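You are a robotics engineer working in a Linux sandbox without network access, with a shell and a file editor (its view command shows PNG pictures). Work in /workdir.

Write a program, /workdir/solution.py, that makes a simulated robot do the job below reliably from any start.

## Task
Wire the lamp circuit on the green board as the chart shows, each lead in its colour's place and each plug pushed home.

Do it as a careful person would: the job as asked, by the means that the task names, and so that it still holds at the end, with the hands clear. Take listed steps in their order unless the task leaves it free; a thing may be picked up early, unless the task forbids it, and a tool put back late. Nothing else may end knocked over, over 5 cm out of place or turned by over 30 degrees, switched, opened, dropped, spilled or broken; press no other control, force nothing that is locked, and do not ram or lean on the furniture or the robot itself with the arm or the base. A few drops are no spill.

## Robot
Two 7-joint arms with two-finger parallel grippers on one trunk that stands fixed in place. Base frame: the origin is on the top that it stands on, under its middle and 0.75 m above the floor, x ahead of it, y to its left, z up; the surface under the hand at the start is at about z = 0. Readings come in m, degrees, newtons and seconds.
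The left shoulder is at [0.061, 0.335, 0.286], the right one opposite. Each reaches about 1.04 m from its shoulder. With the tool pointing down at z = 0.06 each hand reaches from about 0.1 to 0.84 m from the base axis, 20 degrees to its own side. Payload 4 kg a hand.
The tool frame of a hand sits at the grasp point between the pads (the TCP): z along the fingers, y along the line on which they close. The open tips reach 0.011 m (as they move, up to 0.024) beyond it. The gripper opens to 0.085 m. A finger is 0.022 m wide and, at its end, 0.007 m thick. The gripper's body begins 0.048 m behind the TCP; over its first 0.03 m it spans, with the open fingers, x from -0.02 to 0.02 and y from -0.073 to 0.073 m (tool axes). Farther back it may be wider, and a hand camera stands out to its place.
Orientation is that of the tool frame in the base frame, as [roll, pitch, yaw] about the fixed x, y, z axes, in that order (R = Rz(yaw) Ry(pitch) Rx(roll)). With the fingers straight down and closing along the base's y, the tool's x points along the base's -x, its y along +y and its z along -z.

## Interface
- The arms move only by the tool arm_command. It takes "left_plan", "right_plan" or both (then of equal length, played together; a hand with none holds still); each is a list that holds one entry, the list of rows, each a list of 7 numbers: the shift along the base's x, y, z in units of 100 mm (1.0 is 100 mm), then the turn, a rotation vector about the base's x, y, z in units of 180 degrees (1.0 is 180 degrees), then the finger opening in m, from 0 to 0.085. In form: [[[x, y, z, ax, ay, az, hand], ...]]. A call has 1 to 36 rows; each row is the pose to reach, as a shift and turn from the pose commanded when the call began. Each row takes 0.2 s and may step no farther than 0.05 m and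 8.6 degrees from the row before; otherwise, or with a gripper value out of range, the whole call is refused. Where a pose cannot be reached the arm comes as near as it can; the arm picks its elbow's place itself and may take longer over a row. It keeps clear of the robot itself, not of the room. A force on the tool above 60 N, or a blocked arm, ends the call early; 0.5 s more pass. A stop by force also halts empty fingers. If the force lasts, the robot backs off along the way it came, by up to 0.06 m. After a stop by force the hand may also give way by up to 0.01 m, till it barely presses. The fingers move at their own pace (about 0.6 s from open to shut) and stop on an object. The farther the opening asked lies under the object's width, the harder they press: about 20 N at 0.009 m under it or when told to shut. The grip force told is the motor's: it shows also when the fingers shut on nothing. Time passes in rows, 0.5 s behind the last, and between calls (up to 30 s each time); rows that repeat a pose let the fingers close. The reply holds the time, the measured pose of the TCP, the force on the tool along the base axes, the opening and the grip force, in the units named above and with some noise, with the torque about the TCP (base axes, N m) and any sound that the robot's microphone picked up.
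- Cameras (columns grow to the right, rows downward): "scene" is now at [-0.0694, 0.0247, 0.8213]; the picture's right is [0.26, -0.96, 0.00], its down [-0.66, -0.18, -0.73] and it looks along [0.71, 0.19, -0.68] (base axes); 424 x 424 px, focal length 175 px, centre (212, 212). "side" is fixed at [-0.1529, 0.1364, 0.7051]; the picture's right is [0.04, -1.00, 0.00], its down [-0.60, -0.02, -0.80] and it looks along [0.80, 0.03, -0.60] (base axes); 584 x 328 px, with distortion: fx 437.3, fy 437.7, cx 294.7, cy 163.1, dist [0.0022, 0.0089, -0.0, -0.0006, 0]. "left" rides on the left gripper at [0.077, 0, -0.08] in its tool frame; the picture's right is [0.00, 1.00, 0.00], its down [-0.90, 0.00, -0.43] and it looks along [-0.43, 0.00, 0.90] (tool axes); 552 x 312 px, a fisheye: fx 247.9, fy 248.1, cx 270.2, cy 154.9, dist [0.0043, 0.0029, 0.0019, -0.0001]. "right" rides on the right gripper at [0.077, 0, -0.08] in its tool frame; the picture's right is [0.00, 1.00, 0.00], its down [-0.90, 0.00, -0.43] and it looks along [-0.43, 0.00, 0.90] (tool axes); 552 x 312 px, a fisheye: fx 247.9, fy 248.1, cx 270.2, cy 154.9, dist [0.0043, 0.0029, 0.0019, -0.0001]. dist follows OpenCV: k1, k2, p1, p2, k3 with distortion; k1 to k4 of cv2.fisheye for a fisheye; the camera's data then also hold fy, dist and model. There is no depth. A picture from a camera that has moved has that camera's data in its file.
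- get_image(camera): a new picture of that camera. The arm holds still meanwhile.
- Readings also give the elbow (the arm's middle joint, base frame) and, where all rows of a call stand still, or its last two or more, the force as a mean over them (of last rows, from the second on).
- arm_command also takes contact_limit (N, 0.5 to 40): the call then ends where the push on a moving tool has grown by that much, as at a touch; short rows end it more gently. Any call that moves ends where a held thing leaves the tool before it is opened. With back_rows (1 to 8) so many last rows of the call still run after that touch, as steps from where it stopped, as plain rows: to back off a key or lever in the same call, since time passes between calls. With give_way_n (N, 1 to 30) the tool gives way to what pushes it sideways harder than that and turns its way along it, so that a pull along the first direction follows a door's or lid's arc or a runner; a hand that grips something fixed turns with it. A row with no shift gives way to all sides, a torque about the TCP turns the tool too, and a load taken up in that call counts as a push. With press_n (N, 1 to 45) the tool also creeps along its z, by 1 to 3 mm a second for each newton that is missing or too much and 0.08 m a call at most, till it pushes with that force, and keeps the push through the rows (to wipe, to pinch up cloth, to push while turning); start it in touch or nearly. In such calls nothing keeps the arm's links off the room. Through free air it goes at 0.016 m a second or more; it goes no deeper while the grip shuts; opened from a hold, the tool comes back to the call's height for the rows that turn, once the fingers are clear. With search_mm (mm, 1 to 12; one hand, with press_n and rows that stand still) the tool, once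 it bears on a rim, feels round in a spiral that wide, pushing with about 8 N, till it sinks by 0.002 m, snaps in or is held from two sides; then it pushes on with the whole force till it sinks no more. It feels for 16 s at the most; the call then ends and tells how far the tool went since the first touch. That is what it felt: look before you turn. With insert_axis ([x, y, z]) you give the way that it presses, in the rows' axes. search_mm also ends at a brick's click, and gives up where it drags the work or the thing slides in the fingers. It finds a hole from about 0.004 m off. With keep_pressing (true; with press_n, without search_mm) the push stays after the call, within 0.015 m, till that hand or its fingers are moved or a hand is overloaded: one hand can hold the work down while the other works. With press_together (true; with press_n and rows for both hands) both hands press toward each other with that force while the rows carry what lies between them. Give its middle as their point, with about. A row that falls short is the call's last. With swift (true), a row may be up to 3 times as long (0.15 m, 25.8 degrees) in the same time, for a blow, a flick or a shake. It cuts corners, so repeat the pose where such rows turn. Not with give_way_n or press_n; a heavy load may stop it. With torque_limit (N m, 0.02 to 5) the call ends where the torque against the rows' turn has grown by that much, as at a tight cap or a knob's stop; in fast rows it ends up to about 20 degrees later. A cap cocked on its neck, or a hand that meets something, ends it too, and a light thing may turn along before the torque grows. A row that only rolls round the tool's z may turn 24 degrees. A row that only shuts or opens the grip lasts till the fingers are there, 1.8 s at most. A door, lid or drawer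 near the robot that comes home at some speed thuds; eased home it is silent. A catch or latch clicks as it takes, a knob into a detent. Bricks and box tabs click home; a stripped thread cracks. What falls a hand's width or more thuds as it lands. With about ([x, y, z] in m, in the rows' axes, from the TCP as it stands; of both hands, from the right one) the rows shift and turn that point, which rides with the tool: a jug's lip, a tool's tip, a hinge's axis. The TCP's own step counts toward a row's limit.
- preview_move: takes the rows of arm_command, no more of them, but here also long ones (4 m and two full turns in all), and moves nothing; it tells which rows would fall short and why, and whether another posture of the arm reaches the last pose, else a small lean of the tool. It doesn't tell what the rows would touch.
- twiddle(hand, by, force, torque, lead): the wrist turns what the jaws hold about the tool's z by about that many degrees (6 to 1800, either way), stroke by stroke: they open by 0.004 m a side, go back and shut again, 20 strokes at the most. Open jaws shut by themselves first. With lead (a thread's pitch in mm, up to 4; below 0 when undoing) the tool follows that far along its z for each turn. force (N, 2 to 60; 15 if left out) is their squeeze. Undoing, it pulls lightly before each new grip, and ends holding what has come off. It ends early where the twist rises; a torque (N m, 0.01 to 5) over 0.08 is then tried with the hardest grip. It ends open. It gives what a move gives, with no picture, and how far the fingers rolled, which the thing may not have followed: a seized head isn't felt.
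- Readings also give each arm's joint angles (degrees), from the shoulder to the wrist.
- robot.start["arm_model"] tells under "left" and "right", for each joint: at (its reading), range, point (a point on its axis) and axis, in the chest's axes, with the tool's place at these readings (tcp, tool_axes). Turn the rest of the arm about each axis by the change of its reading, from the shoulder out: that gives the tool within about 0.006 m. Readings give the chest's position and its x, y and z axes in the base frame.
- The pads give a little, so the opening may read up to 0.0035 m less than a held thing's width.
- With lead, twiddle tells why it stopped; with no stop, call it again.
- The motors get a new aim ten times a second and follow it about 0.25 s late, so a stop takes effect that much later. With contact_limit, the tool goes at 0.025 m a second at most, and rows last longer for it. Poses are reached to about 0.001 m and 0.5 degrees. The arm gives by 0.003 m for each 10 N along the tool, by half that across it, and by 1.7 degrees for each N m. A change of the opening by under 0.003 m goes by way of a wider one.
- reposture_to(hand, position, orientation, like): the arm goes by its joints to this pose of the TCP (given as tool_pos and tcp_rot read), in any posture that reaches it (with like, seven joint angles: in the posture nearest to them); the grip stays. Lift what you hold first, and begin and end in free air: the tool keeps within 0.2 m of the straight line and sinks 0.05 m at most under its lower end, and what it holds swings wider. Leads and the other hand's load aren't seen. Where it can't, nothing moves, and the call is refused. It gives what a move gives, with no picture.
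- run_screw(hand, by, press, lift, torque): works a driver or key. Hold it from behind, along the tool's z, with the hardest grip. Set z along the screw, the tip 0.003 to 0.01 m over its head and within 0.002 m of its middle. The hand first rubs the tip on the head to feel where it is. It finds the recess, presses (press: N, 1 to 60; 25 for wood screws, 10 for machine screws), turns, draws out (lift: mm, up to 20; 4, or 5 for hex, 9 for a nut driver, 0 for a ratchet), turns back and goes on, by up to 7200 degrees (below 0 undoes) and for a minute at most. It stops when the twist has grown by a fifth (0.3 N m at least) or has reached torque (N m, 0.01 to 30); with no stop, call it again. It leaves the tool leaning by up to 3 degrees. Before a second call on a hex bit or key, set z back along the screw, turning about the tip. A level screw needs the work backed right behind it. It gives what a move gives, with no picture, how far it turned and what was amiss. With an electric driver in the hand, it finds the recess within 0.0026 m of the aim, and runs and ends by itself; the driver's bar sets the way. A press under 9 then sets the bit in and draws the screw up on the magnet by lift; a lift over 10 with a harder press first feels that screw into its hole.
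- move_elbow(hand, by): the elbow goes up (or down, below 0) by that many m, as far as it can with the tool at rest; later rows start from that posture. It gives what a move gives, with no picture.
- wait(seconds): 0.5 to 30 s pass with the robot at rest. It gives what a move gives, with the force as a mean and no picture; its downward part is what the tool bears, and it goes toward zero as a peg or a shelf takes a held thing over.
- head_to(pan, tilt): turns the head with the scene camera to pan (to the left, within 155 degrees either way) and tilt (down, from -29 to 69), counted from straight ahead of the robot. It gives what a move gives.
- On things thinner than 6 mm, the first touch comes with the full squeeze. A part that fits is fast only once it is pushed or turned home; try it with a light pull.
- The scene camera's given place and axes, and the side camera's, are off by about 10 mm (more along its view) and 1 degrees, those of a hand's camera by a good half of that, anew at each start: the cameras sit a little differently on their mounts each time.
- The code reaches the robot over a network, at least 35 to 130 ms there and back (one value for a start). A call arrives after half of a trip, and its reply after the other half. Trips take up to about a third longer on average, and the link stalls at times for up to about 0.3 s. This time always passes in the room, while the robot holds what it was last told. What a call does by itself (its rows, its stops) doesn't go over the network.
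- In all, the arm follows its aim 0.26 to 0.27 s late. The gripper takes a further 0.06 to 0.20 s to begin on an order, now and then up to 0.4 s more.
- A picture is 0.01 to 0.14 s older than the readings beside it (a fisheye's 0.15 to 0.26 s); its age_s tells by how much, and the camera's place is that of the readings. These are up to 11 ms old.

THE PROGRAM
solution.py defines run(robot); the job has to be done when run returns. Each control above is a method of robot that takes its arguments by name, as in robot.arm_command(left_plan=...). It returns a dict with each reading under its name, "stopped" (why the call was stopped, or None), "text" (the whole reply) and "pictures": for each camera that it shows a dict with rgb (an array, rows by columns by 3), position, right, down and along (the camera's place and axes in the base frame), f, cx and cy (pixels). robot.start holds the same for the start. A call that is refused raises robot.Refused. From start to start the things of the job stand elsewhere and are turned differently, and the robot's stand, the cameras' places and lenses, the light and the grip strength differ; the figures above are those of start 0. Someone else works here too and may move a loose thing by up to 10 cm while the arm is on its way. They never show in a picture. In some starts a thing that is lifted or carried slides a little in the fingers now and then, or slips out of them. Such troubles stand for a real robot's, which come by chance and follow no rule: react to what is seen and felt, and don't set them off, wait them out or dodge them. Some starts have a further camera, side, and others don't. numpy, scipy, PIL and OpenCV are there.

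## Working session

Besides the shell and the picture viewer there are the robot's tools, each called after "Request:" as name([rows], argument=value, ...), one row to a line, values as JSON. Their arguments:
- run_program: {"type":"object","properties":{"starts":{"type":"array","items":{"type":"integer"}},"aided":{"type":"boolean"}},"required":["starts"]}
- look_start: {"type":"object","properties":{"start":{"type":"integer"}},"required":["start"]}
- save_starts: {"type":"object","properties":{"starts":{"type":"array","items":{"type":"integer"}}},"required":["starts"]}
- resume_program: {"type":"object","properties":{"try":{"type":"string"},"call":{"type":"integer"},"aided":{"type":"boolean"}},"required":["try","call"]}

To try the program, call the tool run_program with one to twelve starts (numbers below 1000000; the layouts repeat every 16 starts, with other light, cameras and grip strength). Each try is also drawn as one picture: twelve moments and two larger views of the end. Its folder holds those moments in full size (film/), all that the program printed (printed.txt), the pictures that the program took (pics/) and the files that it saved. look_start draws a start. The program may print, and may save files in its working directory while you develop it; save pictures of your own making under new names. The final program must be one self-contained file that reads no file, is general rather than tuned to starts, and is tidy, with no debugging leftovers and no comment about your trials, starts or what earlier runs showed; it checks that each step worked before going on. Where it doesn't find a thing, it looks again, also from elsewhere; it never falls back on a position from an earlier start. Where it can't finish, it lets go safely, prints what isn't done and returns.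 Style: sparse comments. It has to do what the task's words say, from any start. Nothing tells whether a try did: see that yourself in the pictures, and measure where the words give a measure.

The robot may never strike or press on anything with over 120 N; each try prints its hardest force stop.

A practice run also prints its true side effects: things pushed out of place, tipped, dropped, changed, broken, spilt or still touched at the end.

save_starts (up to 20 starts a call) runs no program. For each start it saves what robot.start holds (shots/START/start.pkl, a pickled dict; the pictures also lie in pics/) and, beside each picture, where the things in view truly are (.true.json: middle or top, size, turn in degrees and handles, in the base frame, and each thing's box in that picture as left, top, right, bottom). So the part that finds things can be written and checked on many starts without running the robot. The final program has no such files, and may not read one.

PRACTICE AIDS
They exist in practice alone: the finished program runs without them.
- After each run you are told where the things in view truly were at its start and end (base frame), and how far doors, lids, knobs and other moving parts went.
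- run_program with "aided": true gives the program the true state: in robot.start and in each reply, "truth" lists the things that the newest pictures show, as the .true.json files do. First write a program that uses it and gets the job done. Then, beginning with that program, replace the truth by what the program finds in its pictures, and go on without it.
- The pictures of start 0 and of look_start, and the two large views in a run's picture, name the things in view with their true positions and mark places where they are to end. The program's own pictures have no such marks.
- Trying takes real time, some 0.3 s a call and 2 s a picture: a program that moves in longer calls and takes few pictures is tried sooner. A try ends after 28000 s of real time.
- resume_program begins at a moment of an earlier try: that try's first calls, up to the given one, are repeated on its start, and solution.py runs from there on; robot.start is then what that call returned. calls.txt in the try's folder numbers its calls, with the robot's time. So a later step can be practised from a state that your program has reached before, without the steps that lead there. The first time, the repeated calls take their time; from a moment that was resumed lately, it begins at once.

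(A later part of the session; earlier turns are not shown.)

Request:
run_program(starts=[276,277,278,279,280,281,282,283,284,285,286,287], aided=false)

```text
start 276: the program ran to its end; ended at 391 s after 198 calls; force stops 0; side effects: none; picture: runs/055_start276/film.png
truly, at the start (base frame, m): red lead middle [0.573, 0.163, 0.003]; red plug middle [0.415, 0.022, 0.006], turned -83.0 degrees; red plug middle [0.731, 0.305, 0.006], turned -87.0 degrees; yellow lead middle [0.53, 0.261, 0.004]; yellow plug middle [0.35, 0.148, 0.006], turned 152.0 degrees; yellow plug middle [0.711, 0.37, 0.006], turned 126.0 degrees; blue lead middle [0.531, 0.258, 0.003]; blue plug middle [0.386, 0.104, 0.006], turned -150.0 degrees; blue plug middle [0.677, 0.412, 0.006], turned -66.0 degrees; wiring chart middle [0.329, 0.585, 0.133], turned 41.0 degrees; slide switch middle [0.459, 0.406, 0.044], slid to 0.0 (shut 0.0, open 0.014); circuit board middle [0.488, 0.396, 0.033], turned 48.0 degrees
truly, at the end (base frame, m): red lead middle [0.463, 0.378, 0.104]; red plug middle [0.405, 0.289, 0.045], turned -94.0 degrees; red plug middle [0.508, 0.33, 0.045], turned 85.0 degrees; yellow lead middle [0.545, 0.459, 0.103]; yellow plug middle [0.549, 0.374, 0.045], turned -94.0 degrees; yellow plug middle [0.577, 0.42, 0.045], turned 125.0 degrees; blue lead middle [0.534, 0.375, 0.087]; blue plug middle [0.444, 0.253, 0.045], turned -95.0 degrees; blue plug middle [0.616, 0.462, 0.045], turned 111.0 degrees; slide switch middle [0.459, 0.406, 0.044], slid to 0.0 (shut 0.0, open 0.014); circuit board middle [0.488, 0.396, 0.033], turned 48.0 degrees
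truly, parts that move: slide switch slides from 0 (shut) to 14 (open) mm: 0 at the start, 0 to 0 on the way, 0 at the end
All six plugs are home.

start 277: the program ran to its end; ended at 433 s after 211 calls; force stops 0; side effects: none; picture: runs/055_start277/film.png
truly, at the start (base frame, m): red lead middle [0.634, 0.231, 0.003]; red plug middle [0.475, 0.092, 0.006], turned -80.0 degrees; red plug middle [0.791, 0.372, 0.006], turned -79.0 degrees; yellow lead middle [0.563, 0.174, 0.004]; yellow plug middle [0.394, 0.046, 0.006], turned 158.0 degrees; yellow plug middle [0.741, 0.288, 0.006], turned -151.0 degrees; blue lead middle [0.533, 0.278, 0.003]; blue plug middle [0.376, 0.135, 0.006], turned -133.0 degrees; blue plug middle [0.69, 0.42, 0.006], turned -71.0 degrees; wiring chart middle [0.315, 0.586, 0.133], turned 50.0 degrees; slide switch middle [0.406, 0.39, 0.044], slid to 0.0 (shut 0.0, open 0.014); circuit board middle [0.435, 0.381, 0.033], turned 48.0 degrees
truly, at the end (base frame, m): red lead middle [0.378, 0.321, 0.081]; red plug middle [0.354, 0.272, 0.045], turned -139.0 degrees; red plug middle [0.456, 0.314, 0.045], turned 85.0 degrees; yellow lead middle [0.513, 0.451, 0.104]; yellow plug middle [0.496, 0.359, 0.045], turned -95.0 degrees; yellow plug middle [0.524, 0.405, 0.045], turned 126.0 degrees; blue lead middle [0.481, 0.36, 0.085]; blue plug middle [0.392, 0.237, 0.045], turned -97.0 degrees; blue plug middle [0.562, 0.448, 0.045], turned 111.0 degrees; slide switch middle [0.406, 0.39, 0.044], slid to 0.0 (shut 0.0, open 0.014); circuit board middle [0.435, 0.381, 0.033], turned 48.0 degrees
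truly, parts that move: slide switch slides from 0 (shut) to 14 (open) mm: 0 at the start, 0 to 0 on the way, 0 at the end
All six plugs are home.

start 278: the program ran to its end; ended at 397 s after 196 calls; force stops 0; side effects: none; picture: runs/055_start278/film.png
truly, at the start (base frame, m): red lead middle [0.663, 0.292, 0.003]; red plug middle [0.501, 0.155, 0.006], turned -85.0 degrees; red plug middle [0.826, 0.428, 0.006], turned -89.0 degrees; yellow lead middle [0.542, 0.215, 0.003]; yellow plug middle [0.389, 0.069, 0.006], turned -106.0 degrees; yellow plug middle [0.695, 0.362, 0.006], turned -112.0 degrees; blue lead middle [0.581, 0.294, 0.003]; blue plug middle [0.42, 0.156, 0.006], turned -134.0 degrees; blue plug middle [0.741, 0.433, 0.006], turned -72.0 degrees; wiring chart middle [0.29, 0.612, 0.133], turned 56.0 degrees; slide switch middle [0.424, 0.39, 0.044], slid to 0.0 (shut 0.0, open 0.014); circuit board middle [0.451, 0.377, 0.033], turned 41.0 degrees
truly, at the end (base frame, m): red lead middle [0.413, 0.361, 0.079]; red plug middle [0.357, 0.279, 0.045], turned 176.0 degrees; red plug middle [0.464, 0.309, 0.045], turned 85.0 degrees; yellow lead middle [0.506, 0.429, 0.12]; yellow plug middle [0.509, 0.348, 0.045], turned -95.0 degrees; yellow plug middle [0.543, 0.391, 0.045], turned 166.0 degrees; blue lead middle [0.467, 0.361, 0.121]; blue plug middle [0.392, 0.24, 0.045], turned -49.0 degrees; blue plug middle [0.586, 0.428, 0.045], turned 99.0 degrees; slide switch middle [0.424, 0.39, 0.044], slid to 0.0 (shut 0.0, open 0.014); circuit board middle [0.451, 0.377, 0.033], turned 41.0 degrees
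truly, parts that move: slide switch slides from 0 (shut) to 14 (open) mm: 0 at the start, 0 to 0 on the way, 0 at the end
All six plugs are home.

start 279: the program ran to its end; ended at 384 s after 195 calls; force stops 0; side effects: none; picture: runs/055_start279/film.png
truly, at the start (base frame, m): red lead middle [0.704, 0.313, 0.003]; red plug middle [0.556, 0.162, 0.006], turned -79.0 degrees; red plug middle [0.852, 0.465, 0.006], turned -83.0 degrees; yellow lead middle [0.643, 0.32, 0.003]; yellow plug middle [0.494, 0.17, 0.006], turned -104.0 degrees; yellow plug middle [0.792, 0.471, 0.006], turned -110.0 degrees; blue lead middle [0.563, 0.292, 0.003]; blue plug middle [0.408, 0.147, 0.006], turned -132.0 degrees; blue plug middle [0.718, 0.436, 0.006], turned -70.0 degrees; wiring chart middle [0.253, 0.556, 0.133], turned 48.0 degrees; slide switch middle [0.509, 0.46, 0.044], slid to 0.0 (shut 0.0, open 0.014); circuit board middle [0.537, 0.448, 0.033], turned 43.0 degrees
truly, at the end (base frame, m): red lead middle [0.477, 0.428, 0.105]; red plug middle [0.447, 0.347, 0.045], turned -95.0 degrees; red plug middle [0.552, 0.38, 0.045], turned 86.0 degrees; yellow lead middle [0.571, 0.501, 0.082]; yellow plug middle [0.596, 0.421, 0.045], turned -95.0 degrees; yellow plug middle [0.628, 0.464, 0.045], turned 85.0 degrees; blue lead middle [0.58, 0.421, 0.088]; blue plug middle [0.482, 0.309, 0.045], turned -95.0 degrees; blue plug middle [0.67, 0.503, 0.045], turned 105.0 degrees; slide switch middle [0.509, 0.46, 0.044], slid to 0.0 (shut 0.0, open 0.014); circuit board middle [0.537, 0.448, 0.033], turned 43.0 degrees
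truly, parts that move: slide switch slides from 0 (shut) to 14 (open) mm: 0 at the start, 0 to 0 on the way, 0 at the end
All six plugs are home.

start 280: the program ran to its end; ended at 409 s after 206 calls; force stops 0; side effects: none; picture: runs/055_start280/film.png
truly, at the start (base frame, m): red lead middle [0.728, 0.287, 0.003]; red plug middle [0.581, 0.134, 0.006], turned -79.0 degrees; red plug middle [0.875, 0.44, 0.006], turned -83.0 degrees; yellow lead middle [0.58, 0.321, 0.004]; yellow plug middle [0.388, 0.231, 0.006], turned -117.0 degrees; yellow plug middle [0.765, 0.421, 0.006], turned 130.0 degrees; blue lead middle [0.648, 0.413, 0.003]; blue plug middle [0.537, 0.236, 0.006], turned -70.0 degrees; blue plug middle [0.758, 0.591, 0.006], turned -62.0 degrees; wiring chart middle [0.293, 0.557, 0.133], turned 43.0 degrees; slide switch middle [0.505, 0.473, 0.044], slid to 0.0 (shut 0.0, open 0.014); circuit board middle [0.534, 0.465, 0.033], turned 51.0 degrees
truly, at the end (base frame, m): red lead middle [0.48, 0.439, 0.087]; red plug middle [0.461, 0.351, 0.045], turned -93.0 degrees; red plug middle [0.56, 0.4, 0.045], turned 86.0 degrees; yellow lead middle [0.566, 0.497, 0.125]; yellow plug middle [0.597, 0.447, 0.045], turned -93.0 degrees; yellow plug middle [0.622, 0.495, 0.045], turned 120.0 degrees; blue lead middle [0.561, 0.445, 0.13]; blue plug middle [0.501, 0.319, 0.045], turned -5.0 degrees; blue plug middle [0.658, 0.539, 0.045], turned 110.0 degrees; slide switch middle [0.505, 0.472, 0.044], slid to 0.0 (shut 0.0, open 0.014); circuit board middle [0.535, 0.464, 0.033], turned 52.0 degrees
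truly, parts that move: slide switch slides from 0 (shut) to 14 (open) mm: 0 at the start, 0 to 0 on the way, 0 at the end
All six plugs are home.

start 281: the program ran to its end; ended at 405 s after 204 calls; force stops 0; side effects: none; picture: runs/055_start281/film.png
truly, at the start (base frame, m): red lead middle [0.668, 0.256, 0.003]; red plug middle [0.519, 0.105, 0.006], turned -79.0 degrees; red plug middle [0.816, 0.408, 0.006], turned -83.0 degrees; yellow lead middle [0.622, 0.288, 0.003]; yellow plug middle [0.481, 0.13, 0.006], turned -101.0 degrees; yellow plug middle [0.763, 0.446, 0.006], turned -107.0 degrees; blue lead middle [0.618, 0.376, 0.003]; blue plug middle [0.455, 0.24, 0.006], turned 21.0 degrees; blue plug middle [0.781, 0.511, 0.006], turned -73.0 degrees; wiring chart middle [0.287, 0.555, 0.133], turned 42.0 degrees; slide switch middle [0.516, 0.486, 0.044], slid to 0.0 (shut 0.0, open 0.014); circuit board middle [0.546, 0.478, 0.033], turned 51.0 degrees
truly, at the end (base frame, m): red lead middle [0.488, 0.451, 0.102]; red plug middle [0.47, 0.365, 0.045], turned -94.0 degrees; red plug middle [0.57, 0.413, 0.045], turned 86.0 degrees; yellow lead middle [0.596, 0.542, 0.115]; yellow plug middle [0.608, 0.46, 0.045], turned -95.0 degrees; yellow plug middle [0.634, 0.507, 0.045], turned -154.0 degrees; blue lead middle [0.593, 0.458, 0.087]; blue plug middle [0.511, 0.333, 0.045], turned -95.0 degrees; blue plug middle [0.669, 0.552, 0.045], turned 111.0 degrees; slide switch middle [0.516, 0.486, 0.044], slid to 0.0 (shut 0.0, open 0.014); circuit board middle [0.546, 0.478, 0.033], turned 51.0 degrees
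truly, parts that move: slide switch slides from 0 (shut) to 14 (open) mm: 0 at the start, 0 to 0 on the way, 0 at the end
All six plugs are home.

start 282: the program ran to its end; ended at 406 s after 201 calls; force stops 0; side effects: none; picture: runs/055_start282/film.png
truly, at the start (base frame, m): red lead middle [0.668, 0.234, 0.003]; red plug middle [0.524, 0.078, 0.006], turned -78.0 degrees; red plug middle [0.812, 0.389, 0.006], turned -82.0 degrees; yellow lead middle [0.642, 0.305, 0.003]; yellow plug middle [0.502, 0.146, 0.006], turned -101.0 degrees; yellow plug middle [0.782, 0.464, 0.006], turned -107.0 degrees; blue lead middle [0.599, 0.34, 0.003]; blue plug middle [0.461, 0.179, 0.006], turned -126.0 degrees; blue plug middle [0.736, 0.502, 0.006], turned -63.0 degrees; wiring chart middle [0.257, 0.574, 0.133], turned 57.0 degrees; slide switch middle [0.483, 0.43, 0.044], slid to 0.0 (shut 0.0, open 0.014); circuit board middle [0.511, 0.42, 0.033], turned 48.0 degrees
truly, at the end (base frame, m): red lead middle [0.452, 0.397, 0.1]; red plug middle [0.429, 0.313, 0.045], turned -95.0 degrees; red plug middle [0.532, 0.354, 0.045], turned 86.0 degrees; yellow lead middle [0.564, 0.485, 0.106]; yellow plug middle [0.572, 0.398, 0.045], turned -97.0 degrees; yellow plug middle [0.601, 0.444, 0.045], turned 165.0 degrees; blue lead middle [0.557, 0.397, 0.086]; blue plug middle [0.467, 0.278, 0.045], turned -94.0 degrees; blue plug middle [0.639, 0.487, 0.045], turned 112.0 degrees; slide switch middle [0.483, 0.43, 0.044], slid to 0.0 (shut 0.0, open 0.014); circuit board middle [0.511, 0.42, 0.033], turned 48.0 degrees
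truly, parts that move: slide switch slides from 0 (shut) to 14 (open) mm: 0 at the start, 0 to 0 on the way, 0 at the end
All six plugs are home.

start 283: the program ran to its end; ended at 572 s after 287 calls; force stops 0; side effects: none; picture: runs/055_start283/film.png
truly, at the start (base frame, m): red lead middle [0.741, 0.347, 0.003]; red plug middle [0.579, 0.212, 0.006], turned 143.0 degrees; red plug middle [0.895, 0.491, 0.006], turned -66.0 degrees; yellow lead middle [0.683, 0.291, 0.003]; yellow plug middle [0.554, 0.123, 0.006], turned -90.0 degrees; yellow plug middle [0.81, 0.46, 0.006], turned -99.0 degrees; blue lead middle [0.646, 0.391, 0.003]; blue plug middle [0.52, 0.221, 0.006], turned -122.0 degrees; blue plug middle [0.772, 0.562, 0.006], turned -59.0 degrees; wiring chart middle [0.399, 0.598, 0.133], turned 45.0 degrees; slide switch middle [0.484, 0.431, 0.044], slid to 0.0 (shut 0.0, open 0.014); circuit board middle [0.512, 0.42, 0.033], turned 46.0 degrees
truly, at the end (base frame, m): red lead middle [0.529, 0.361, 0.073]; red plug middle [0.426, 0.315, 0.046], turned 127.0 degrees; red plug middle [0.531, 0.353, 0.045], turned -4.0 degrees; yellow lead middle [0.616, 0.423, 0.048]; yellow plug middle [0.573, 0.396, 0.045], turned -95.0 degrees; yellow plug middle [0.603, 0.44, 0.045], turned 121.0 degrees; blue lead middle [0.523, 0.41, 0.108]; blue plug middle [0.464, 0.279, 0.045], turned -5.0 degrees; blue plug middle [0.643, 0.481, 0.045], turned 106.0 degrees; slide switch middle [0.484, 0.431, 0.044], slid to 0.0 (shut 0.0, open 0.014); circuit board middle [0.512, 0.42, 0.033], turned 46.0 degrees; wiring chart middle [0.399, 0.598, 0.133], turned 45.0 degrees
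truly, parts that move: slide switch slides from 0 (shut) to 14 (open) mm: 0 at the start, 0 to 0 on the way, 0 at the end
All six plugs are home.

start 284: the program ran to its end; ended at 436 s after 202 calls; force stops 0; side effects: none; picture: runs/055_start284/film.png
truly, at the start (base frame, m): red lead middle [0.689, 0.262, 0.003]; red plug middle [0.543, 0.108, 0.006], turned -79.0 degrees; red plug middle [0.835, 0.415, 0.006], turned -82.0 degrees; yellow lead middle [0.614, 0.303, 0.003]; yellow plug middle [0.488, 0.133, 0.006], turned -96.0 degrees; yellow plug middle [0.741, 0.473, 0.006], turned -102.0 degrees; blue lead middle [0.472, 0.263, 0.003]; blue plug middle [0.317, 0.118, 0.006], turned -132.0 degrees; blue plug middle [0.627, 0.408, 0.006], turned -70.0 degrees; wiring chart middle [0.273, 0.572, 0.133], turned 53.0 degrees; slide switch middle [0.409, 0.415, 0.044], slid to 0.0 (shut 0.0, open 0.014); circuit board middle [0.437, 0.403, 0.033], turned 43.0 degrees
truly, at the end (base frame, m): red lead middle [0.367, 0.341, 0.08]; red plug middle [0.346, 0.301, 0.045], turned -139.0 degrees; red plug middle [0.452, 0.335, 0.045], turned 85.0 degrees; yellow lead middle [0.511, 0.454, 0.134]; yellow plug middle [0.496, 0.376, 0.045], turned -95.0 degrees; yellow plug middle [0.528, 0.42, 0.045], turned 121.0 degrees; blue lead middle [0.466, 0.385, 0.128]; blue plug middle [0.382, 0.264, 0.045], turned -95.0 degrees; blue plug middle [0.569, 0.458, 0.045], turned 106.0 degrees; slide switch middle [0.409, 0.415, 0.044], slid to -0.0 (shut 0.0, open 0.014); circuit board middle [0.437, 0.403, 0.033], turned 43.0 degrees
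truly, parts that move: slide switch slides from 0 (shut) to 14 (open) mm: 0 at the start, 0 to 0 on the way, -0 at the end
All six plugs are home.

start 285: the program ran to its end; ended at 402 s after 203 calls; force stops 0; side effects: none; picture: runs/055_start285/film.png
truly, at the start (base frame, m): red lead middle [0.58, 0.175, 0.003]; red plug middle [0.443, 0.013, 0.006], turned -64.0 degrees; red plug middle [0.718, 0.336, 0.006], turned -65.0 degrees; yellow lead middle [0.653, 0.2, 0.003]; yellow plug middle [0.516, 0.038, 0.006], turned -100.0 degrees; yellow plug middle [0.789, 0.362, 0.006], turned -105.0 degrees; blue lead middle [0.616, 0.249, 0.003]; blue plug middle [0.467, 0.098, 0.006], turned -130.0 degrees; blue plug middle [0.764, 0.401, 0.006], turned -67.0 degrees; wiring chart middle [0.348, 0.602, 0.133], turned 38.0 degrees; circuit board middle [0.538, 0.403, 0.033], turned 54.0 degrees
truly, at the end (base frame, m): red lead middle [0.519, 0.359, 0.142]; red plug middle [0.468, 0.287, 0.045], turned -94.0 degrees; red plug middle [0.566, 0.339, 0.045], turned 86.0 degrees; yellow lead middle [0.596, 0.478, 0.096]; yellow plug middle [0.601, 0.388, 0.045], turned -94.0 degrees; yellow plug middle [0.625, 0.437, 0.045], turned 163.0 degrees; blue lead middle [0.587, 0.387, 0.085]; blue plug middle [0.511, 0.256, 0.045], turned -95.0 degrees; blue plug middle [0.658, 0.483, 0.045], turned 110.0 degrees; slide switch middle [0.509, 0.41, 0.044], slid to 0.0 (shut 0.0, open 0.014); circuit board middle [0.538, 0.403, 0.033], turned 54.0 degrees
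truly, parts that move: slide switch slides from 0 (shut) to 14 (open) mm: 0 at the start, 0 to 0 on the way, 0 at the end
All six plugs are home.

start 286: the program ran to its end; ended at 612 s after 308 calls; force stops 0; side effects: none; picture: runs/055_start286/film.png
truly, at the start (base frame, m): red lead middle [0.636, 0.228, 0.003]; red plug middle [0.465, 0.104, 0.006], turned -89.0 degrees; red plug middle [0.808, 0.352, 0.006], turned -93.0 degrees; yellow lead middle [0.641, 0.427, 0.003]; yellow plug middle [0.503, 0.278, 0.006], turned -65.0 degrees; yellow plug middle [0.765, 0.591, 0.006], turned -71.0 degrees; blue lead middle [0.544, 0.377, 0.003]; blue plug middle [0.376, 0.248, 0.006], turned 123.0 degrees; blue plug middle [0.713, 0.504, 0.007], turned -139.0 degrees; wiring chart middle [0.297, 0.63, 0.133], turned 34.0 degrees; slide switch middle [0.485, 0.493, 0.044], slid to 0.0 (shut 0.0, open 0.014); circuit board middle [0.513, 0.481, 0.033], turned 44.0 degrees
truly, at the end (base frame, m): red lead middle [0.449, 0.46, 0.101]; red plug middle [0.424, 0.379, 0.045], turned -92.0 degrees; red plug middle [0.53, 0.414, 0.045], turned 83.0 degrees; yellow lead middle [0.623, 0.489, 0.054]; yellow plug middle [0.573, 0.456, 0.045], turned 39.0 degrees; yellow plug middle [0.604, 0.5, 0.045], turned 84.0 degrees; blue lead middle [0.554, 0.449, 0.058]; blue plug middle [0.461, 0.342, 0.045], turned -96.0 degrees; blue plug middle [0.646, 0.539, 0.045], turned 50.0 degrees; slide switch middle [0.485, 0.493, 0.044], slid to 0.0 (shut 0.0, open 0.014); circuit board middle [0.513, 0.481, 0.033], turned 44.0 degrees
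truly, parts that move: slide switch slides from 0 (shut) to 14 (open) mm: 0 at the start, 0 to 0 on the way, 0 at the end
All six plugs are home.

start 287: the program ran to its end; ended at 407 s after 200 calls; force stops 0; side effects: none; picture: runs/055_start287/film.png
truly, at the start (base frame, m): red lead middle [0.576, 0.253, 0.004]; red plug middle [0.409, 0.123, 0.006], turned -116.0 degrees; red plug middle [0.742, 0.383, 0.006], turned 170.0 degrees; yellow lead middle [0.668, 0.34, 0.003]; yellow plug middle [0.525, 0.185, 0.006], turned -84.0 degrees; yellow plug middle [0.807, 0.499, 0.006], turned -109.0 degrees; blue lead middle [0.527, 0.341, 0.003]; blue plug middle [0.346, 0.231, 0.006], turned 87.0 degrees; blue plug middle [0.708, 0.451, 0.006], turned -80.0 degrees; slide switch middle [0.46, 0.458, 0.044], slid to -0.0 (shut 0.0, open 0.014); wiring chart middle [0.384, 0.649, 0.133], turned 44.0 degrees; circuit board middle [0.487, 0.444, 0.033], turned 41.0 degrees
truly, at the end (base frame, m): red lead middle [0.427, 0.423, 0.115]; red plug middle [0.394, 0.346, 0.045], turned -95.0 degrees; red plug middle [0.501, 0.376, 0.045], turned 86.0 degrees; yellow lead middle [0.57, 0.506, 0.09]; yellow plug middle [0.546, 0.416, 0.045], turned -94.0 degrees; yellow plug middle [0.579, 0.458, 0.045], turned 120.0 degrees; blue lead middle [0.524, 0.412, 0.096]; blue plug middle [0.428, 0.307, 0.045], turned -94.0 degrees; blue plug middle [0.622, 0.496, 0.045], turned 55.0 degrees; slide switch middle [0.46, 0.457, 0.044], slid to 0.0 (shut 0.0, open 0.014); circuit board middle [0.487, 0.444, 0.033], turned 41.0 degrees
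truly, parts that move: slide switch slides from 0 (shut) to 14 (open) mm: -0 at the start, -0 to -0 on the way, 0 at the end
All six plugs are home.
```

View /workdir/runs/055_start283/film.png

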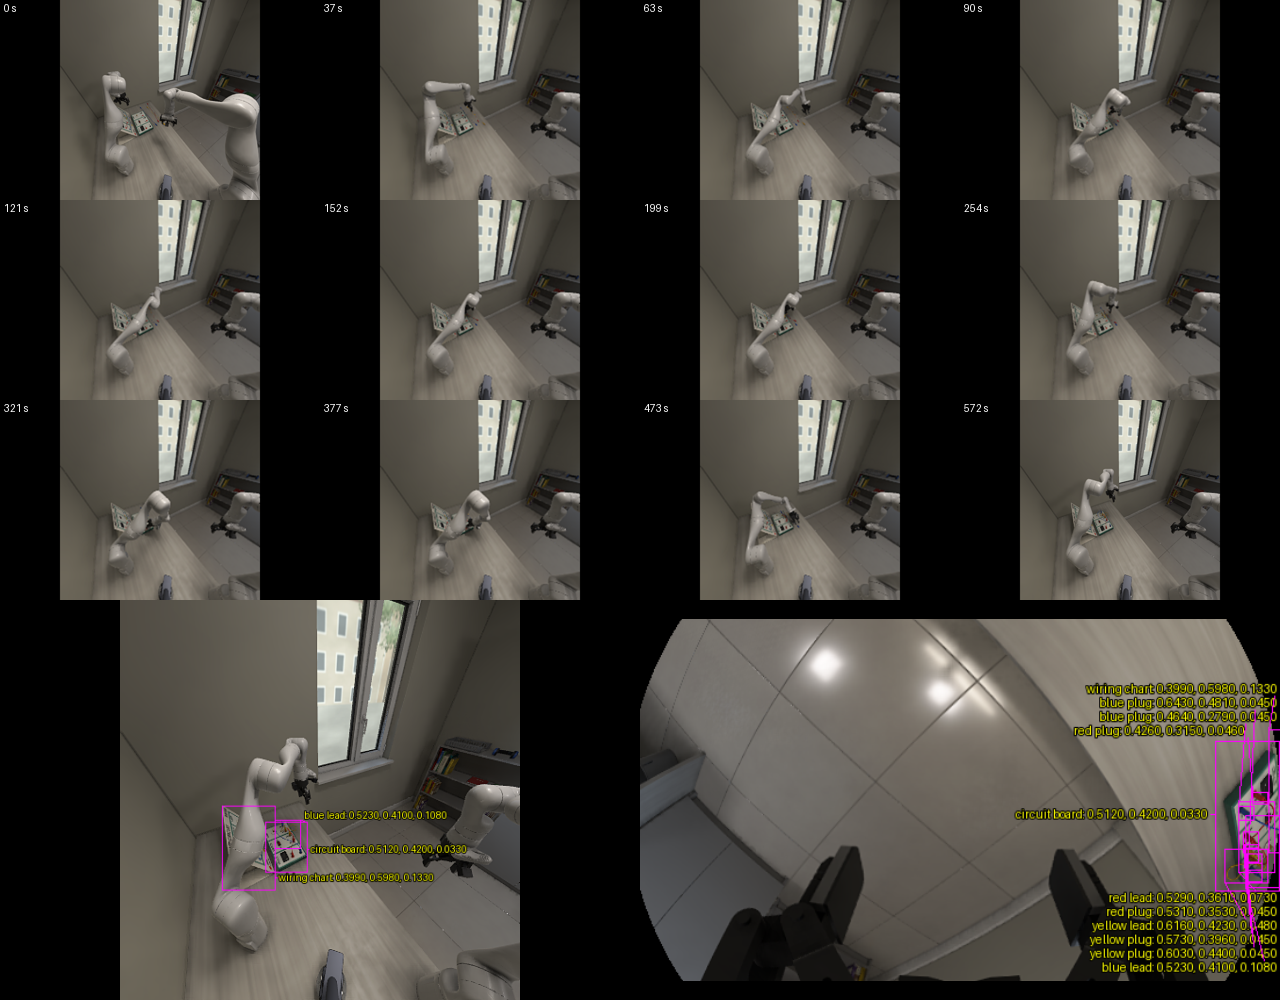

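```bash
cd /workdir; ls runs/055_start283/pics/*.png | tail -14; ls runs/055_start286/pics/*.png | tail -3; cat show.py; python3 show.py 3 0.77 $(ls runs/055_start283/pics/*.png | tail -6) $(ls runs/055_start286/pics/*.png | tail -3)
```

```text
runs/055_start283/pics/277_left.png
runs/055_start283/pics/279_left.png
runs/055_start283/pics/281_left.png
runs/055_start283/pics/288_left.png
runs/055_start283/pics/291_left.png
runs/055_start283/pics/294_left.png
runs/055_start283/pics/297_left.png
runs/055_start283/pics/300_left.png
runs/055_start283/pics/304_left.png
runs/055_start283/pics/307_left.png
runs/055_start283/pics/312_left.png
runs/055_start283/pics/320_left.png
runs/055_start283/pics/323_left.png
runs/055_start283/pics/326_left.png
runs/055_start286/pics/342_left.png
runs/055_start286/pics/345_left.png
runs/055_start286/pics/348_left.png
import sys,cv2,numpy as np
def sheet(ims,cols,out,sc=1,labels=None):
    ims=[cv2.resize(i,None,fx=sc,fy=sc,interpolation=cv2.INTER_CUBIC if sc>=1 else cv2.INTER_AREA) for i in ims]
    H=max(i.shape[0] for i in ims); W=max(i.shape[1] for i in ims)
    rows=(len(ims)+cols-1)//cols
    S=np.zeros((H*rows,W*cols,3),np.uint8)
    for k,i in enumerate(ims):
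        if labels: cv2.putText(i,str(labels[k]),(4,16),0,.5,(0,255,255),1)
        S[k//cols*H:k//cols*H+i.shape[0],k%cols*W:k%cols*W+i.shape[1]]=i
    cv2.imwrite(out,S)
if __name__=='__main__':
    fs=sys.argv[3:]
    sheet([cv2.imread(f) for f in fs],int(sys.argv[1]),'v.png',float(sys.argv[2]),[f.split('/')[-1] for f in fs])
```

View /workdir/v.png

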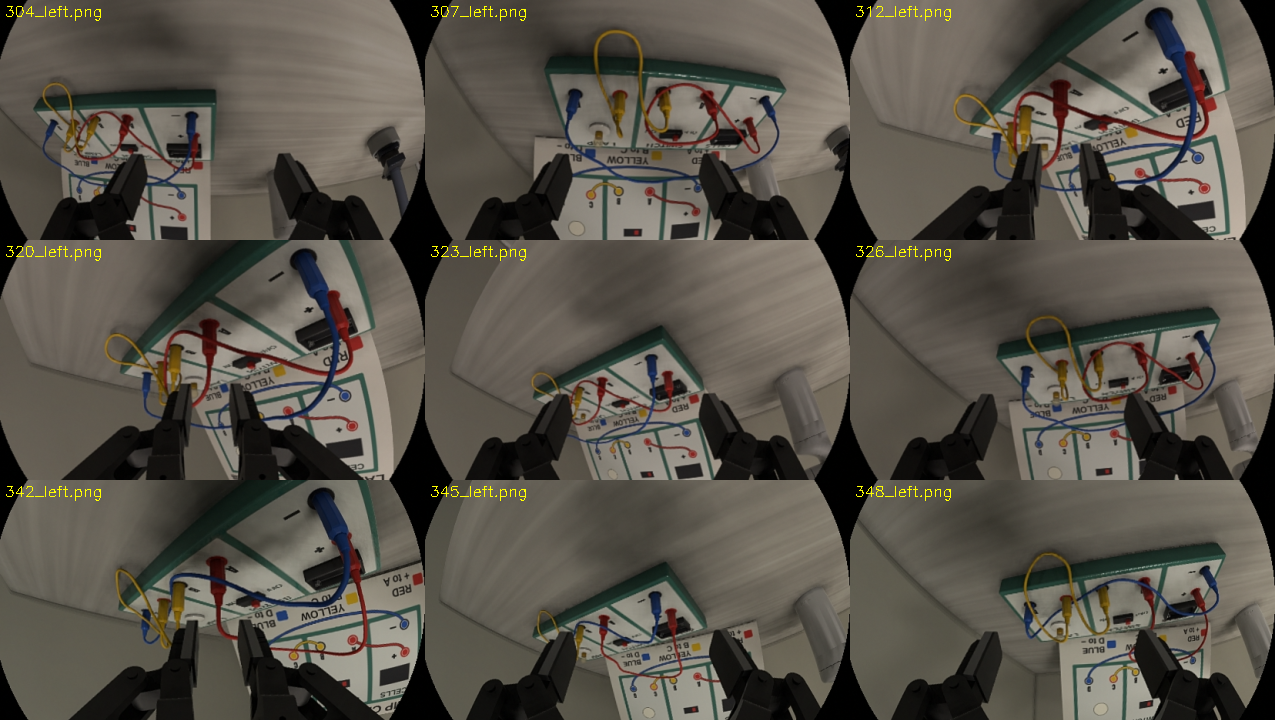

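Request:
run_program(starts=[288,289,290,291,5003,6014,70009,81235,123456,345678,654321,999999], aided=false)

```text
start 288: the program ran to its end; ended at 426 s after 198 calls; force stops 0; side effects: none; picture: runs/056_start288/film.png
truly, at the start (base frame, m): red lead middle [0.683, 0.279, 0.003]; red plug middle [0.545, 0.118, 0.006], turned -76.0 degrees; red plug middle [0.822, 0.439, 0.006], turned -79.0 degrees; yellow lead middle [0.533, 0.177, 0.003]; yellow plug middle [0.396, 0.016, 0.006], turned -100.0 degrees; yellow plug middle [0.67, 0.339, 0.006], turned -106.0 degrees; blue lead middle [0.541, 0.29, 0.003]; blue plug middle [0.402, 0.13, 0.006], turned -126.0 degrees; blue plug middle [0.68, 0.45, 0.006], turned -64.0 degrees; slide switch middle [0.412, 0.403, 0.044], slid to 0.0 (shut 0.0, open 0.014); circuit board middle [0.44, 0.39, 0.033], turned 42.0 degrees; wiring chart middle [0.237, 0.558, 0.133], turned 43.0 degrees
truly, at the end (base frame, m): red lead middle [0.371, 0.332, 0.08]; red plug middle [0.349, 0.29, 0.045], turned -139.0 degrees; red plug middle [0.455, 0.323, 0.045], turned 85.0 degrees; yellow lead middle [0.496, 0.447, 0.115]; yellow plug middle [0.499, 0.363, 0.045], turned -95.0 degrees; yellow plug middle [0.532, 0.406, 0.045], turned 165.0 degrees; blue lead middle [0.484, 0.363, 0.089]; blue plug middle [0.384, 0.252, 0.045], turned -96.0 degrees; blue plug middle [0.574, 0.445, 0.045], turned 106.0 degrees; slide switch middle [0.412, 0.403, 0.044], slid to 0.0 (shut 0.0, open 0.014); circuit board middle [0.44, 0.39, 0.033], turned 42.0 degrees
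truly, parts that move: slide switch slides from 0 (shut) to 14 (open) mm: 0 at the start, 0 to 0 on the way, 0 at the end
All six plugs are home.

start 289: the program ran to its end; ended at 504 s after 255 calls; force stops 0; side effects: none; picture: runs/056_start289/film.png
truly, at the start (base frame, m): red lead middle [0.638, 0.263, 0.003]; red plug middle [0.484, 0.118, 0.006], turned -82.0 degrees; red plug middle [0.793, 0.408, 0.006], turned -86.0 degrees; yellow lead middle [0.68, 0.37, 0.003]; yellow plug middle [0.529, 0.222, 0.006], turned -105.0 degrees; yellow plug middle [0.832, 0.518, 0.006], turned -111.0 degrees; blue lead middle [0.573, 0.376, 0.003]; blue plug middle [0.423, 0.226, 0.006], turned -130.0 degrees; blue plug middle [0.723, 0.526, 0.006], turned -68.0 degrees; slide switch middle [0.45, 0.454, 0.044], slid to 0.0 (shut 0.0, open 0.014); wiring chart middle [0.267, 0.562, 0.133], turned 44.0 degrees; circuit board middle [0.478, 0.443, 0.033], turned 46.0 degrees
truly, at the end (base frame, m): red lead middle [0.418, 0.421, 0.103]; red plug middle [0.393, 0.338, 0.045], turned -95.0 degrees; red plug middle [0.497, 0.377, 0.045], turned 86.0 degrees; yellow lead middle [0.512, 0.5, 0.076]; yellow plug middle [0.539, 0.42, 0.045], turned -94.0 degrees; yellow plug middle [0.568, 0.465, 0.045], turned 86.0 degrees; blue lead middle [0.489, 0.435, 0.107]; blue plug middle [0.431, 0.301, 0.045], turned -49.0 degrees; blue plug middle [0.608, 0.506, 0.045], turned 105.0 degrees; slide switch middle [0.45, 0.454, 0.044], slid to 0.0 (shut 0.0, open 0.014); circuit board middle [0.478, 0.443, 0.033], turned 46.0 degrees
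truly, parts that move: slide switch slides from 0 (shut) to 14 (open) mm: 0 at the start, 0 to 0 on the way, 0 at the end
All six plugs are home.

start 290: the program ran to its end; ended at 408 s after 198 calls; force stops 0; side effects: none; picture: runs/056_start290/film.png
truly, at the start (base frame, m): red lead middle [0.601, 0.23, 0.003]; red plug middle [0.417, 0.124, 0.006], turned -158.0 degrees; red plug middle [0.785, 0.336, 0.006], turned 179.0 degrees; yellow lead middle [0.629, 0.259, 0.004]; yellow plug middle [0.483, 0.111, 0.006], turned 156.0 degrees; yellow plug middle [0.772, 0.412, 0.006], turned -58.0 degrees; blue lead middle [0.595, 0.325, 0.003]; blue plug middle [0.432, 0.191, 0.006], turned -136.0 degrees; blue plug middle [0.759, 0.46, 0.006], turned -74.0 degrees; slide switch middle [0.515, 0.484, 0.044], slid to 0.0 (shut 0.0, open 0.014); wiring chart middle [0.295, 0.61, 0.133], turned 42.0 degrees; circuit board middle [0.542, 0.471, 0.033], turned 41.0 degrees
truly, at the end (base frame, m): red lead middle [0.47, 0.442, 0.116]; red plug middle [0.448, 0.373, 0.045], turned -50.0 degrees; red plug middle [0.555, 0.402, 0.045], turned 85.0 degrees; yellow lead middle [0.653, 0.495, 0.135]; yellow plug middle [0.6, 0.442, 0.045], turned -95.0 degrees; yellow plug middle [0.634, 0.484, 0.045], turned -64.0 degrees; blue lead middle [0.593, 0.44, 0.086]; blue plug middle [0.482, 0.334, 0.045], turned -96.0 degrees; blue plug middle [0.677, 0.521, 0.045], turned 101.0 degrees; slide switch middle [0.515, 0.484, 0.044], slid to 0.0 (shut 0.0, open 0.014); circuit board middle [0.542, 0.471, 0.033], turned 41.0 degrees
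truly, parts that move: slide switch slides from 0 (shut) to 14 (open) mm: 0 at the start, 0 to 0 on the way, 0 at the end
All six plugs are home.

start 291: the program ran to its end; ended at 404 s after 196 calls; force stops 0; side effects: none; picture: runs/056_start291/film.png
truly, at the start (base frame, m): red lead middle [0.486, 0.184, 0.003]; red plug middle [0.304, 0.074, 0.006], turned -86.0 degrees; red plug middle [0.667, 0.293, 0.006], turned -125.0 degrees; yellow lead middle [0.605, 0.285, 0.003]; yellow plug middle [0.448, 0.143, 0.007], turned -135.0 degrees; yellow plug middle [0.761, 0.428, 0.006], turned 160.0 degrees; blue lead middle [0.538, 0.318, 0.003]; blue plug middle [0.401, 0.156, 0.006], turned -133.0 degrees; blue plug middle [0.674, 0.48, 0.006], turned -60.0 degrees; wiring chart middle [0.305, 0.608, 0.133], turned 40.0 degrees; slide switch middle [0.411, 0.401, 0.044], slid to 0.0 (shut 0.0, open 0.014); circuit board middle [0.44, 0.392, 0.033], turned 50.0 degrees
truly, at the end (base frame, m): red lead middle [0.421, 0.364, 0.124]; red plug middle [0.363, 0.281, 0.045], turned -96.0 degrees; red plug middle [0.464, 0.327, 0.045], turned 85.0 degrees; yellow lead middle [0.497, 0.457, 0.124]; yellow plug middle [0.502, 0.373, 0.045], turned -95.0 degrees; yellow plug middle [0.528, 0.421, 0.045], turned 170.0 degrees; blue lead middle [0.46, 0.376, 0.126]; blue plug middle [0.403, 0.248, 0.045], turned -5.0 degrees; blue plug middle [0.565, 0.464, 0.045], turned 110.0 degrees; slide switch middle [0.411, 0.401, 0.044], slid to 0.0 (shut 0.0, open 0.014); circuit board middle [0.44, 0.392, 0.033], turned 50.0 degrees
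truly, parts that move: slide switch slides from 0 (shut) to 14 (open) mm: 0 at the start, 0 to 0 on the way, 0 at the end
All six plugs are home.

start 5003: the program ran to its end; ended at 468 s after 215 calls; force stops 0; side effects: none; picture: runs/056_start5003/film.png
truly, at the start (base frame, m): red lead middle [0.741, 0.347, 0.003]; red plug middle [0.579, 0.212, 0.006], turned 143.0 degrees; red plug middle [0.895, 0.491, 0.006], turned -66.0 degrees; yellow lead middle [0.683, 0.291, 0.003]; yellow plug middle [0.554, 0.123, 0.006], turned -90.0 degrees; yellow plug middle [0.81, 0.46, 0.006], turned -99.0 degrees; blue lead middle [0.646, 0.391, 0.003]; blue plug middle [0.52, 0.221, 0.006], turned -122.0 degrees; blue plug middle [0.772, 0.562, 0.006], turned -59.0 degrees; wiring chart middle [0.399, 0.598, 0.133], turned 45.0 degrees; circuit board middle [0.512, 0.42, 0.033], turned 46.0 degrees
truly, at the end (base frame, m): red lead middle [0.531, 0.362, 0.074]; red plug middle [0.427, 0.315, 0.045], turned 127.0 degrees; red plug middle [0.531, 0.353, 0.045], turned -5.0 degrees; yellow lead middle [0.617, 0.423, 0.048]; yellow plug middle [0.573, 0.396, 0.045], turned -95.0 degrees; yellow plug middle [0.603, 0.44, 0.045], turned 120.0 degrees; blue lead middle [0.523, 0.409, 0.11]; blue plug middle [0.464, 0.278, 0.045], turned -5.0 degrees; blue plug middle [0.643, 0.481, 0.045], turned 105.0 degrees; slide switch middle [0.484, 0.431, 0.044], slid to 0.0 (shut 0.0, open 0.014); circuit board middle [0.512, 0.42, 0.033], turned 46.0 degrees; wiring chart middle [0.399, 0.598, 0.133], turned 45.0 degrees
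truly, parts that move: slide switch slides from 0 (shut) to 14 (open) mm: 0 at the start, 0 to 0 on the way, 0 at the end
All six plugs are home.

start 6014: the program ran to its end; ended at 468 s after 223 calls; force stops 0; side effects: none; picture: runs/056_start6014/film.png
truly, at the start (base frame, m): red lead middle [0.636, 0.228, 0.003]; red plug middle [0.465, 0.104, 0.006], turned -89.0 degrees; red plug middle [0.808, 0.352, 0.006], turned -93.0 degrees; yellow lead middle [0.641, 0.427, 0.003]; yellow plug middle [0.503, 0.278, 0.006], turned -65.0 degrees; yellow plug middle [0.765, 0.591, 0.006], turned -71.0 degrees; blue lead middle [0.544, 0.377, 0.003]; blue plug middle [0.376, 0.248, 0.006], turned 123.0 degrees; blue plug middle [0.713, 0.504, 0.007], turned -139.0 degrees; wiring chart middle [0.297, 0.63, 0.133], turned 34.0 degrees; slide switch middle [0.485, 0.493, 0.044], slid to 0.0 (shut 0.0, open 0.014); circuit board middle [0.513, 0.481, 0.033], turned 44.0 degrees
truly, at the end (base frame, m): red lead middle [0.45, 0.459, 0.104]; red plug middle [0.424, 0.379, 0.045], turned -94.0 degrees; red plug middle [0.53, 0.414, 0.045], turned 85.0 degrees; yellow lead middle [0.621, 0.469, 0.049]; yellow plug middle [0.573, 0.456, 0.045], turned 85.0 degrees; yellow plug middle [0.604, 0.5, 0.045], turned 85.0 degrees; blue lead middle [0.551, 0.453, 0.08]; blue plug middle [0.461, 0.342, 0.045], turned -95.0 degrees; blue plug middle [0.646, 0.539, 0.045], turned 107.0 degrees; slide switch middle [0.485, 0.493, 0.044], slid to 0.0 (shut 0.0, open 0.014); circuit board middle [0.513, 0.481, 0.033], turned 44.0 degrees
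truly, parts that move: slide switch slides from 0 (shut) to 14 (open) mm: 0 at the start, 0 to 0 on the way, 0 at the end
All six plugs are home.

start 70009: the program ran to its end; ended at 461 s after 226 calls; force stops 0; side effects: none; picture: runs/056_start70009/film.png
truly, at the start (base frame, m): red lead middle [0.668, 0.256, 0.003]; red plug middle [0.519, 0.105, 0.006], turned -79.0 degrees; red plug middle [0.816, 0.408, 0.006], turned -83.0 degrees; yellow lead middle [0.622, 0.288, 0.003]; yellow plug middle [0.481, 0.13, 0.006], turned -101.0 degrees; yellow plug middle [0.763, 0.446, 0.006], turned -107.0 degrees; blue lead middle [0.618, 0.376, 0.003]; blue plug middle [0.455, 0.24, 0.006], turned 21.0 degrees; blue plug middle [0.781, 0.511, 0.006], turned -73.0 degrees; wiring chart middle [0.287, 0.555, 0.133], turned 42.0 degrees; slide switch middle [0.516, 0.486, 0.044], slid to 0.0 (shut 0.0, open 0.014); circuit board middle [0.546, 0.478, 0.033], turned 51.0 degrees
truly, at the end (base frame, m): red lead middle [0.488, 0.451, 0.099]; red plug middle [0.47, 0.365, 0.045], turned -94.0 degrees; red plug middle [0.57, 0.413, 0.045], turned 86.0 degrees; yellow lead middle [0.598, 0.542, 0.116]; yellow plug middle [0.608, 0.459, 0.045], turned -95.0 degrees; yellow plug middle [0.634, 0.507, 0.045], turned -154.0 degrees; blue lead middle [0.594, 0.458, 0.087]; blue plug middle [0.511, 0.332, 0.045], turned -95.0 degrees; blue plug middle [0.67, 0.551, 0.045], turned 110.0 degrees; slide switch middle [0.516, 0.486, 0.044], slid to 0.0 (shut 0.0, open 0.014); circuit board middle [0.546, 0.478, 0.033], turned 51.0 degrees
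truly, parts that move: slide switch slides from 0 (shut) to 14 (open) mm: 0 at the start, 0 to 0 on the way, 0 at the end
All six plugs are home.

start 81235: the program ran to its end; ended at 405 s after 199 calls; force stops 0; side effects: none; picture: runs/056_start81235/film.png
truly, at the start (base frame, m): red lead middle [0.486, 0.184, 0.003]; red plug middle [0.304, 0.075, 0.006], turned -86.0 degrees; red plug middle [0.667, 0.293, 0.006], turned -125.0 degrees; yellow lead middle [0.605, 0.285, 0.003]; yellow plug middle [0.448, 0.143, 0.007], turned -135.0 degrees; yellow plug middle [0.761, 0.428, 0.006], turned 160.0 degrees; blue lead middle [0.538, 0.318, 0.003]; blue plug middle [0.401, 0.156, 0.006], turned -133.0 degrees; blue plug middle [0.674, 0.48, 0.006], turned -60.0 degrees; wiring chart middle [0.305, 0.608, 0.133], turned 40.0 degrees; slide switch middle [0.411, 0.401, 0.044], slid to 0.0 (shut 0.0, open 0.014); circuit board middle [0.44, 0.393, 0.033], turned 50.0 degrees
truly, at the end (base frame, m): red lead middle [0.381, 0.358, 0.118]; red plug middle [0.363, 0.281, 0.045], turned -50.0 degrees; red plug middle [0.464, 0.327, 0.045], turned 85.0 degrees; yellow lead middle [0.494, 0.456, 0.124]; yellow plug middle [0.502, 0.373, 0.045], turned -94.0 degrees; yellow plug middle [0.528, 0.421, 0.045], turned 170.0 degrees; blue lead middle [0.458, 0.376, 0.124]; blue plug middle [0.403, 0.248, 0.045], turned -5.0 degrees; blue plug middle [0.565, 0.464, 0.045], turned 111.0 degrees; slide switch middle [0.411, 0.401, 0.044], slid to 0.0 (shut 0.0, open 0.014); circuit board middle [0.44, 0.393, 0.033], turned 50.0 degrees
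truly, parts that move: slide switch slides from 0 (shut) to 14 (open) mm: 0 at the start, 0 to 0 on the way, 0 at the end
All six plugs are home.

start 123456: the program ran to its end; ended at 415 s after 195 calls; force stops 0; side effects: none; picture: runs/056_start123456/film.png
truly, at the start (base frame, m): red lead middle [0.683, 0.279, 0.003]; red plug middle [0.545, 0.118, 0.006], turned -76.0 degrees; red plug middle [0.822, 0.439, 0.006], turned -79.0 degrees; yellow lead middle [0.533, 0.177, 0.003]; yellow plug middle [0.396, 0.016, 0.006], turned -100.0 degrees; yellow plug middle [0.67, 0.339, 0.006], turned -106.0 degrees; blue lead middle [0.541, 0.29, 0.003]; blue plug middle [0.402, 0.13, 0.006], turned -126.0 degrees; blue plug middle [0.68, 0.45, 0.006], turned -64.0 degrees; wiring chart middle [0.237, 0.558, 0.133], turned 43.0 degrees; slide switch middle [0.412, 0.403, 0.044], slid to 0.0 (shut 0.0, open 0.014); circuit board middle [0.44, 0.39, 0.033], turned 42.0 degrees
truly, at the end (base frame, m): red lead middle [0.371, 0.332, 0.08]; red plug middle [0.349, 0.29, 0.045], turned -139.0 degrees; red plug middle [0.455, 0.323, 0.045], turned 85.0 degrees; yellow lead middle [0.496, 0.447, 0.113]; yellow plug middle [0.499, 0.363, 0.045], turned -94.0 degrees; yellow plug middle [0.532, 0.406, 0.045], turned 165.0 degrees; blue lead middle [0.483, 0.362, 0.089]; blue plug middle [0.384, 0.252, 0.045], turned -94.0 degrees; blue plug middle [0.574, 0.445, 0.045], turned 106.0 degrees; slide switch middle [0.412, 0.403, 0.044], slid to 0.0 (shut 0.0, open 0.014); circuit board middle [0.44, 0.39, 0.033], turned 42.0 degrees
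truly, parts that move: slide switch slides from 0 (shut) to 14 (open) mm: 0 at the start, 0 to 0 on the way, 0 at the end
All six plugs are home.

start 345678: the program ran to its end; ended at 451 s after 217 calls; force stops 0; side effects: none; picture: runs/056_start345678/film.png
truly, at the start (base frame, m): red lead middle [0.636, 0.228, 0.003]; red plug middle [0.465, 0.104, 0.006], turned -89.0 degrees; red plug middle [0.808, 0.352, 0.006], turned -93.0 degrees; yellow lead middle [0.641, 0.427, 0.003]; yellow plug middle [0.503, 0.278, 0.006], turned -65.0 degrees; yellow plug middle [0.765, 0.591, 0.006], turned -71.0 degrees; blue lead middle [0.544, 0.377, 0.003]; blue plug middle [0.376, 0.248, 0.006], turned 123.0 degrees; blue plug middle [0.713, 0.504, 0.007], turned -139.0 degrees; slide switch middle [0.485, 0.493, 0.044], slid to 0.0 (shut 0.0, open 0.014); circuit board middle [0.513, 0.481, 0.033], turned 44.0 degrees; wiring chart middle [0.297, 0.63, 0.133], turned 34.0 degrees
truly, at the end (base frame, m): red lead middle [0.443, 0.453, 0.107]; red plug middle [0.424, 0.379, 0.045], turned -49.0 degrees; red plug middle [0.53, 0.414, 0.045], turned 84.0 degrees; yellow lead middle [0.622, 0.471, 0.049]; yellow plug middle [0.573, 0.456, 0.045], turned 84.0 degrees; yellow plug middle [0.604, 0.499, 0.045], turned 85.0 degrees; blue lead middle [0.55, 0.452, 0.084]; blue plug middle [0.46, 0.342, 0.045], turned -95.0 degrees; blue plug middle [0.646, 0.539, 0.045], turned 106.0 degrees; slide switch middle [0.485, 0.493, 0.044], slid to 0.0 (shut 0.0, open 0.014); circuit board middle [0.513, 0.481, 0.033], turned 44.0 degrees
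truly, parts that move: slide switch slides from 0 (shut) to 14 (open) mm: 0 at the start, 0 to 0 on the way, 0 at the end
All six plugs are home.

start 654321: the program ran to its end; ended at 422 s after 218 calls; force stops 0; side effects: none; picture: runs/056_start654321/film.png
truly, at the start (base frame, m): red lead middle [0.638, 0.263, 0.003]; red plug middle [0.484, 0.118, 0.006], turned -82.0 degrees; red plug middle [0.793, 0.408, 0.006], turned -86.0 degrees; yellow lead middle [0.68, 0.37, 0.003]; yellow plug middle [0.529, 0.222, 0.006], turned -105.0 degrees; yellow plug middle [0.832, 0.518, 0.006], turned -111.0 degrees; blue lead middle [0.573, 0.376, 0.003]; blue plug middle [0.423, 0.226, 0.006], turned -130.0 degrees; blue plug middle [0.723, 0.526, 0.006], turned -68.0 degrees; wiring chart middle [0.267, 0.562, 0.133], turned 44.0 degrees; slide switch middle [0.45, 0.454, 0.044], slid to 0.0 (shut 0.0, open 0.014); circuit board middle [0.478, 0.443, 0.033], turned 46.0 degrees
truly, at the end (base frame, m): red lead middle [0.419, 0.421, 0.102]; red plug middle [0.393, 0.338, 0.045], turned -94.0 degrees; red plug middle [0.497, 0.377, 0.045], turned 86.0 degrees; yellow lead middle [0.512, 0.501, 0.077]; yellow plug middle [0.539, 0.42, 0.045], turned -95.0 degrees; yellow plug middle [0.568, 0.465, 0.045], turned 85.0 degrees; blue lead middle [0.49, 0.435, 0.107]; blue plug middle [0.431, 0.301, 0.045], turned -50.0 degrees; blue plug middle [0.608, 0.506, 0.045], turned 106.0 degrees; slide switch middle [0.45, 0.454, 0.044], slid to 0.0 (shut 0.0, open 0.014); circuit board middle [0.478, 0.443, 0.033], turned 46.0 degrees
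truly, parts that move: slide switch slides from 0 (shut) to 14 (open) mm: 0 at the start, 0 to 0 on the way, 0 at the end
All six plugs are home.

start 999999: the program ran to its end; ended at 403 s after 197 calls; force stops 0; side effects: none; picture: runs/056_start999999/film.png
truly, at the start (base frame, m): red lead middle [0.576, 0.253, 0.004]; red plug middle [0.409, 0.123, 0.006], turned -116.0 degrees; red plug middle [0.742, 0.384, 0.006], turned 170.0 degrees; yellow lead middle [0.668, 0.34, 0.003]; yellow plug middle [0.525, 0.185, 0.006], turned -84.0 degrees; yellow plug middle [0.807, 0.499, 0.006], turned -109.0 degrees; blue lead middle [0.527, 0.341, 0.003]; blue plug middle [0.346, 0.231, 0.006], turned 87.0 degrees; blue plug middle [0.708, 0.452, 0.006], turned -80.0 degrees; wiring chart middle [0.384, 0.649, 0.133], turned 44.0 degrees; slide switch middle [0.459, 0.458, 0.044], slid to -0.0 (shut 0.0, open 0.014); circuit board middle [0.487, 0.444, 0.033], turned 41.0 degrees
truly, at the end (base frame, m): red lead middle [0.424, 0.42, 0.119]; red plug middle [0.394, 0.346, 0.045], turned -94.0 degrees; red plug middle [0.501, 0.376, 0.045], turned 85.0 degrees; yellow lead middle [0.571, 0.506, 0.088]; yellow plug middle [0.546, 0.416, 0.045], turned -94.0 degrees; yellow plug middle [0.579, 0.458, 0.045], turned 121.0 degrees; blue lead middle [0.523, 0.411, 0.094]; blue plug middle [0.428, 0.307, 0.045], turned -95.0 degrees; blue plug middle [0.622, 0.496, 0.045], turned 59.0 degrees; slide switch middle [0.46, 0.457, 0.044], slid to 0.0 (shut 0.0, open 0.014); circuit board middle [0.487, 0.444, 0.033], turned 41.0 degrees
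truly, parts that move: slide switch slides from 0 (shut) to 14 (open) mm: -0 at the start, -0 to -0 on the way, 0 at the end
All six plugs are home.
```

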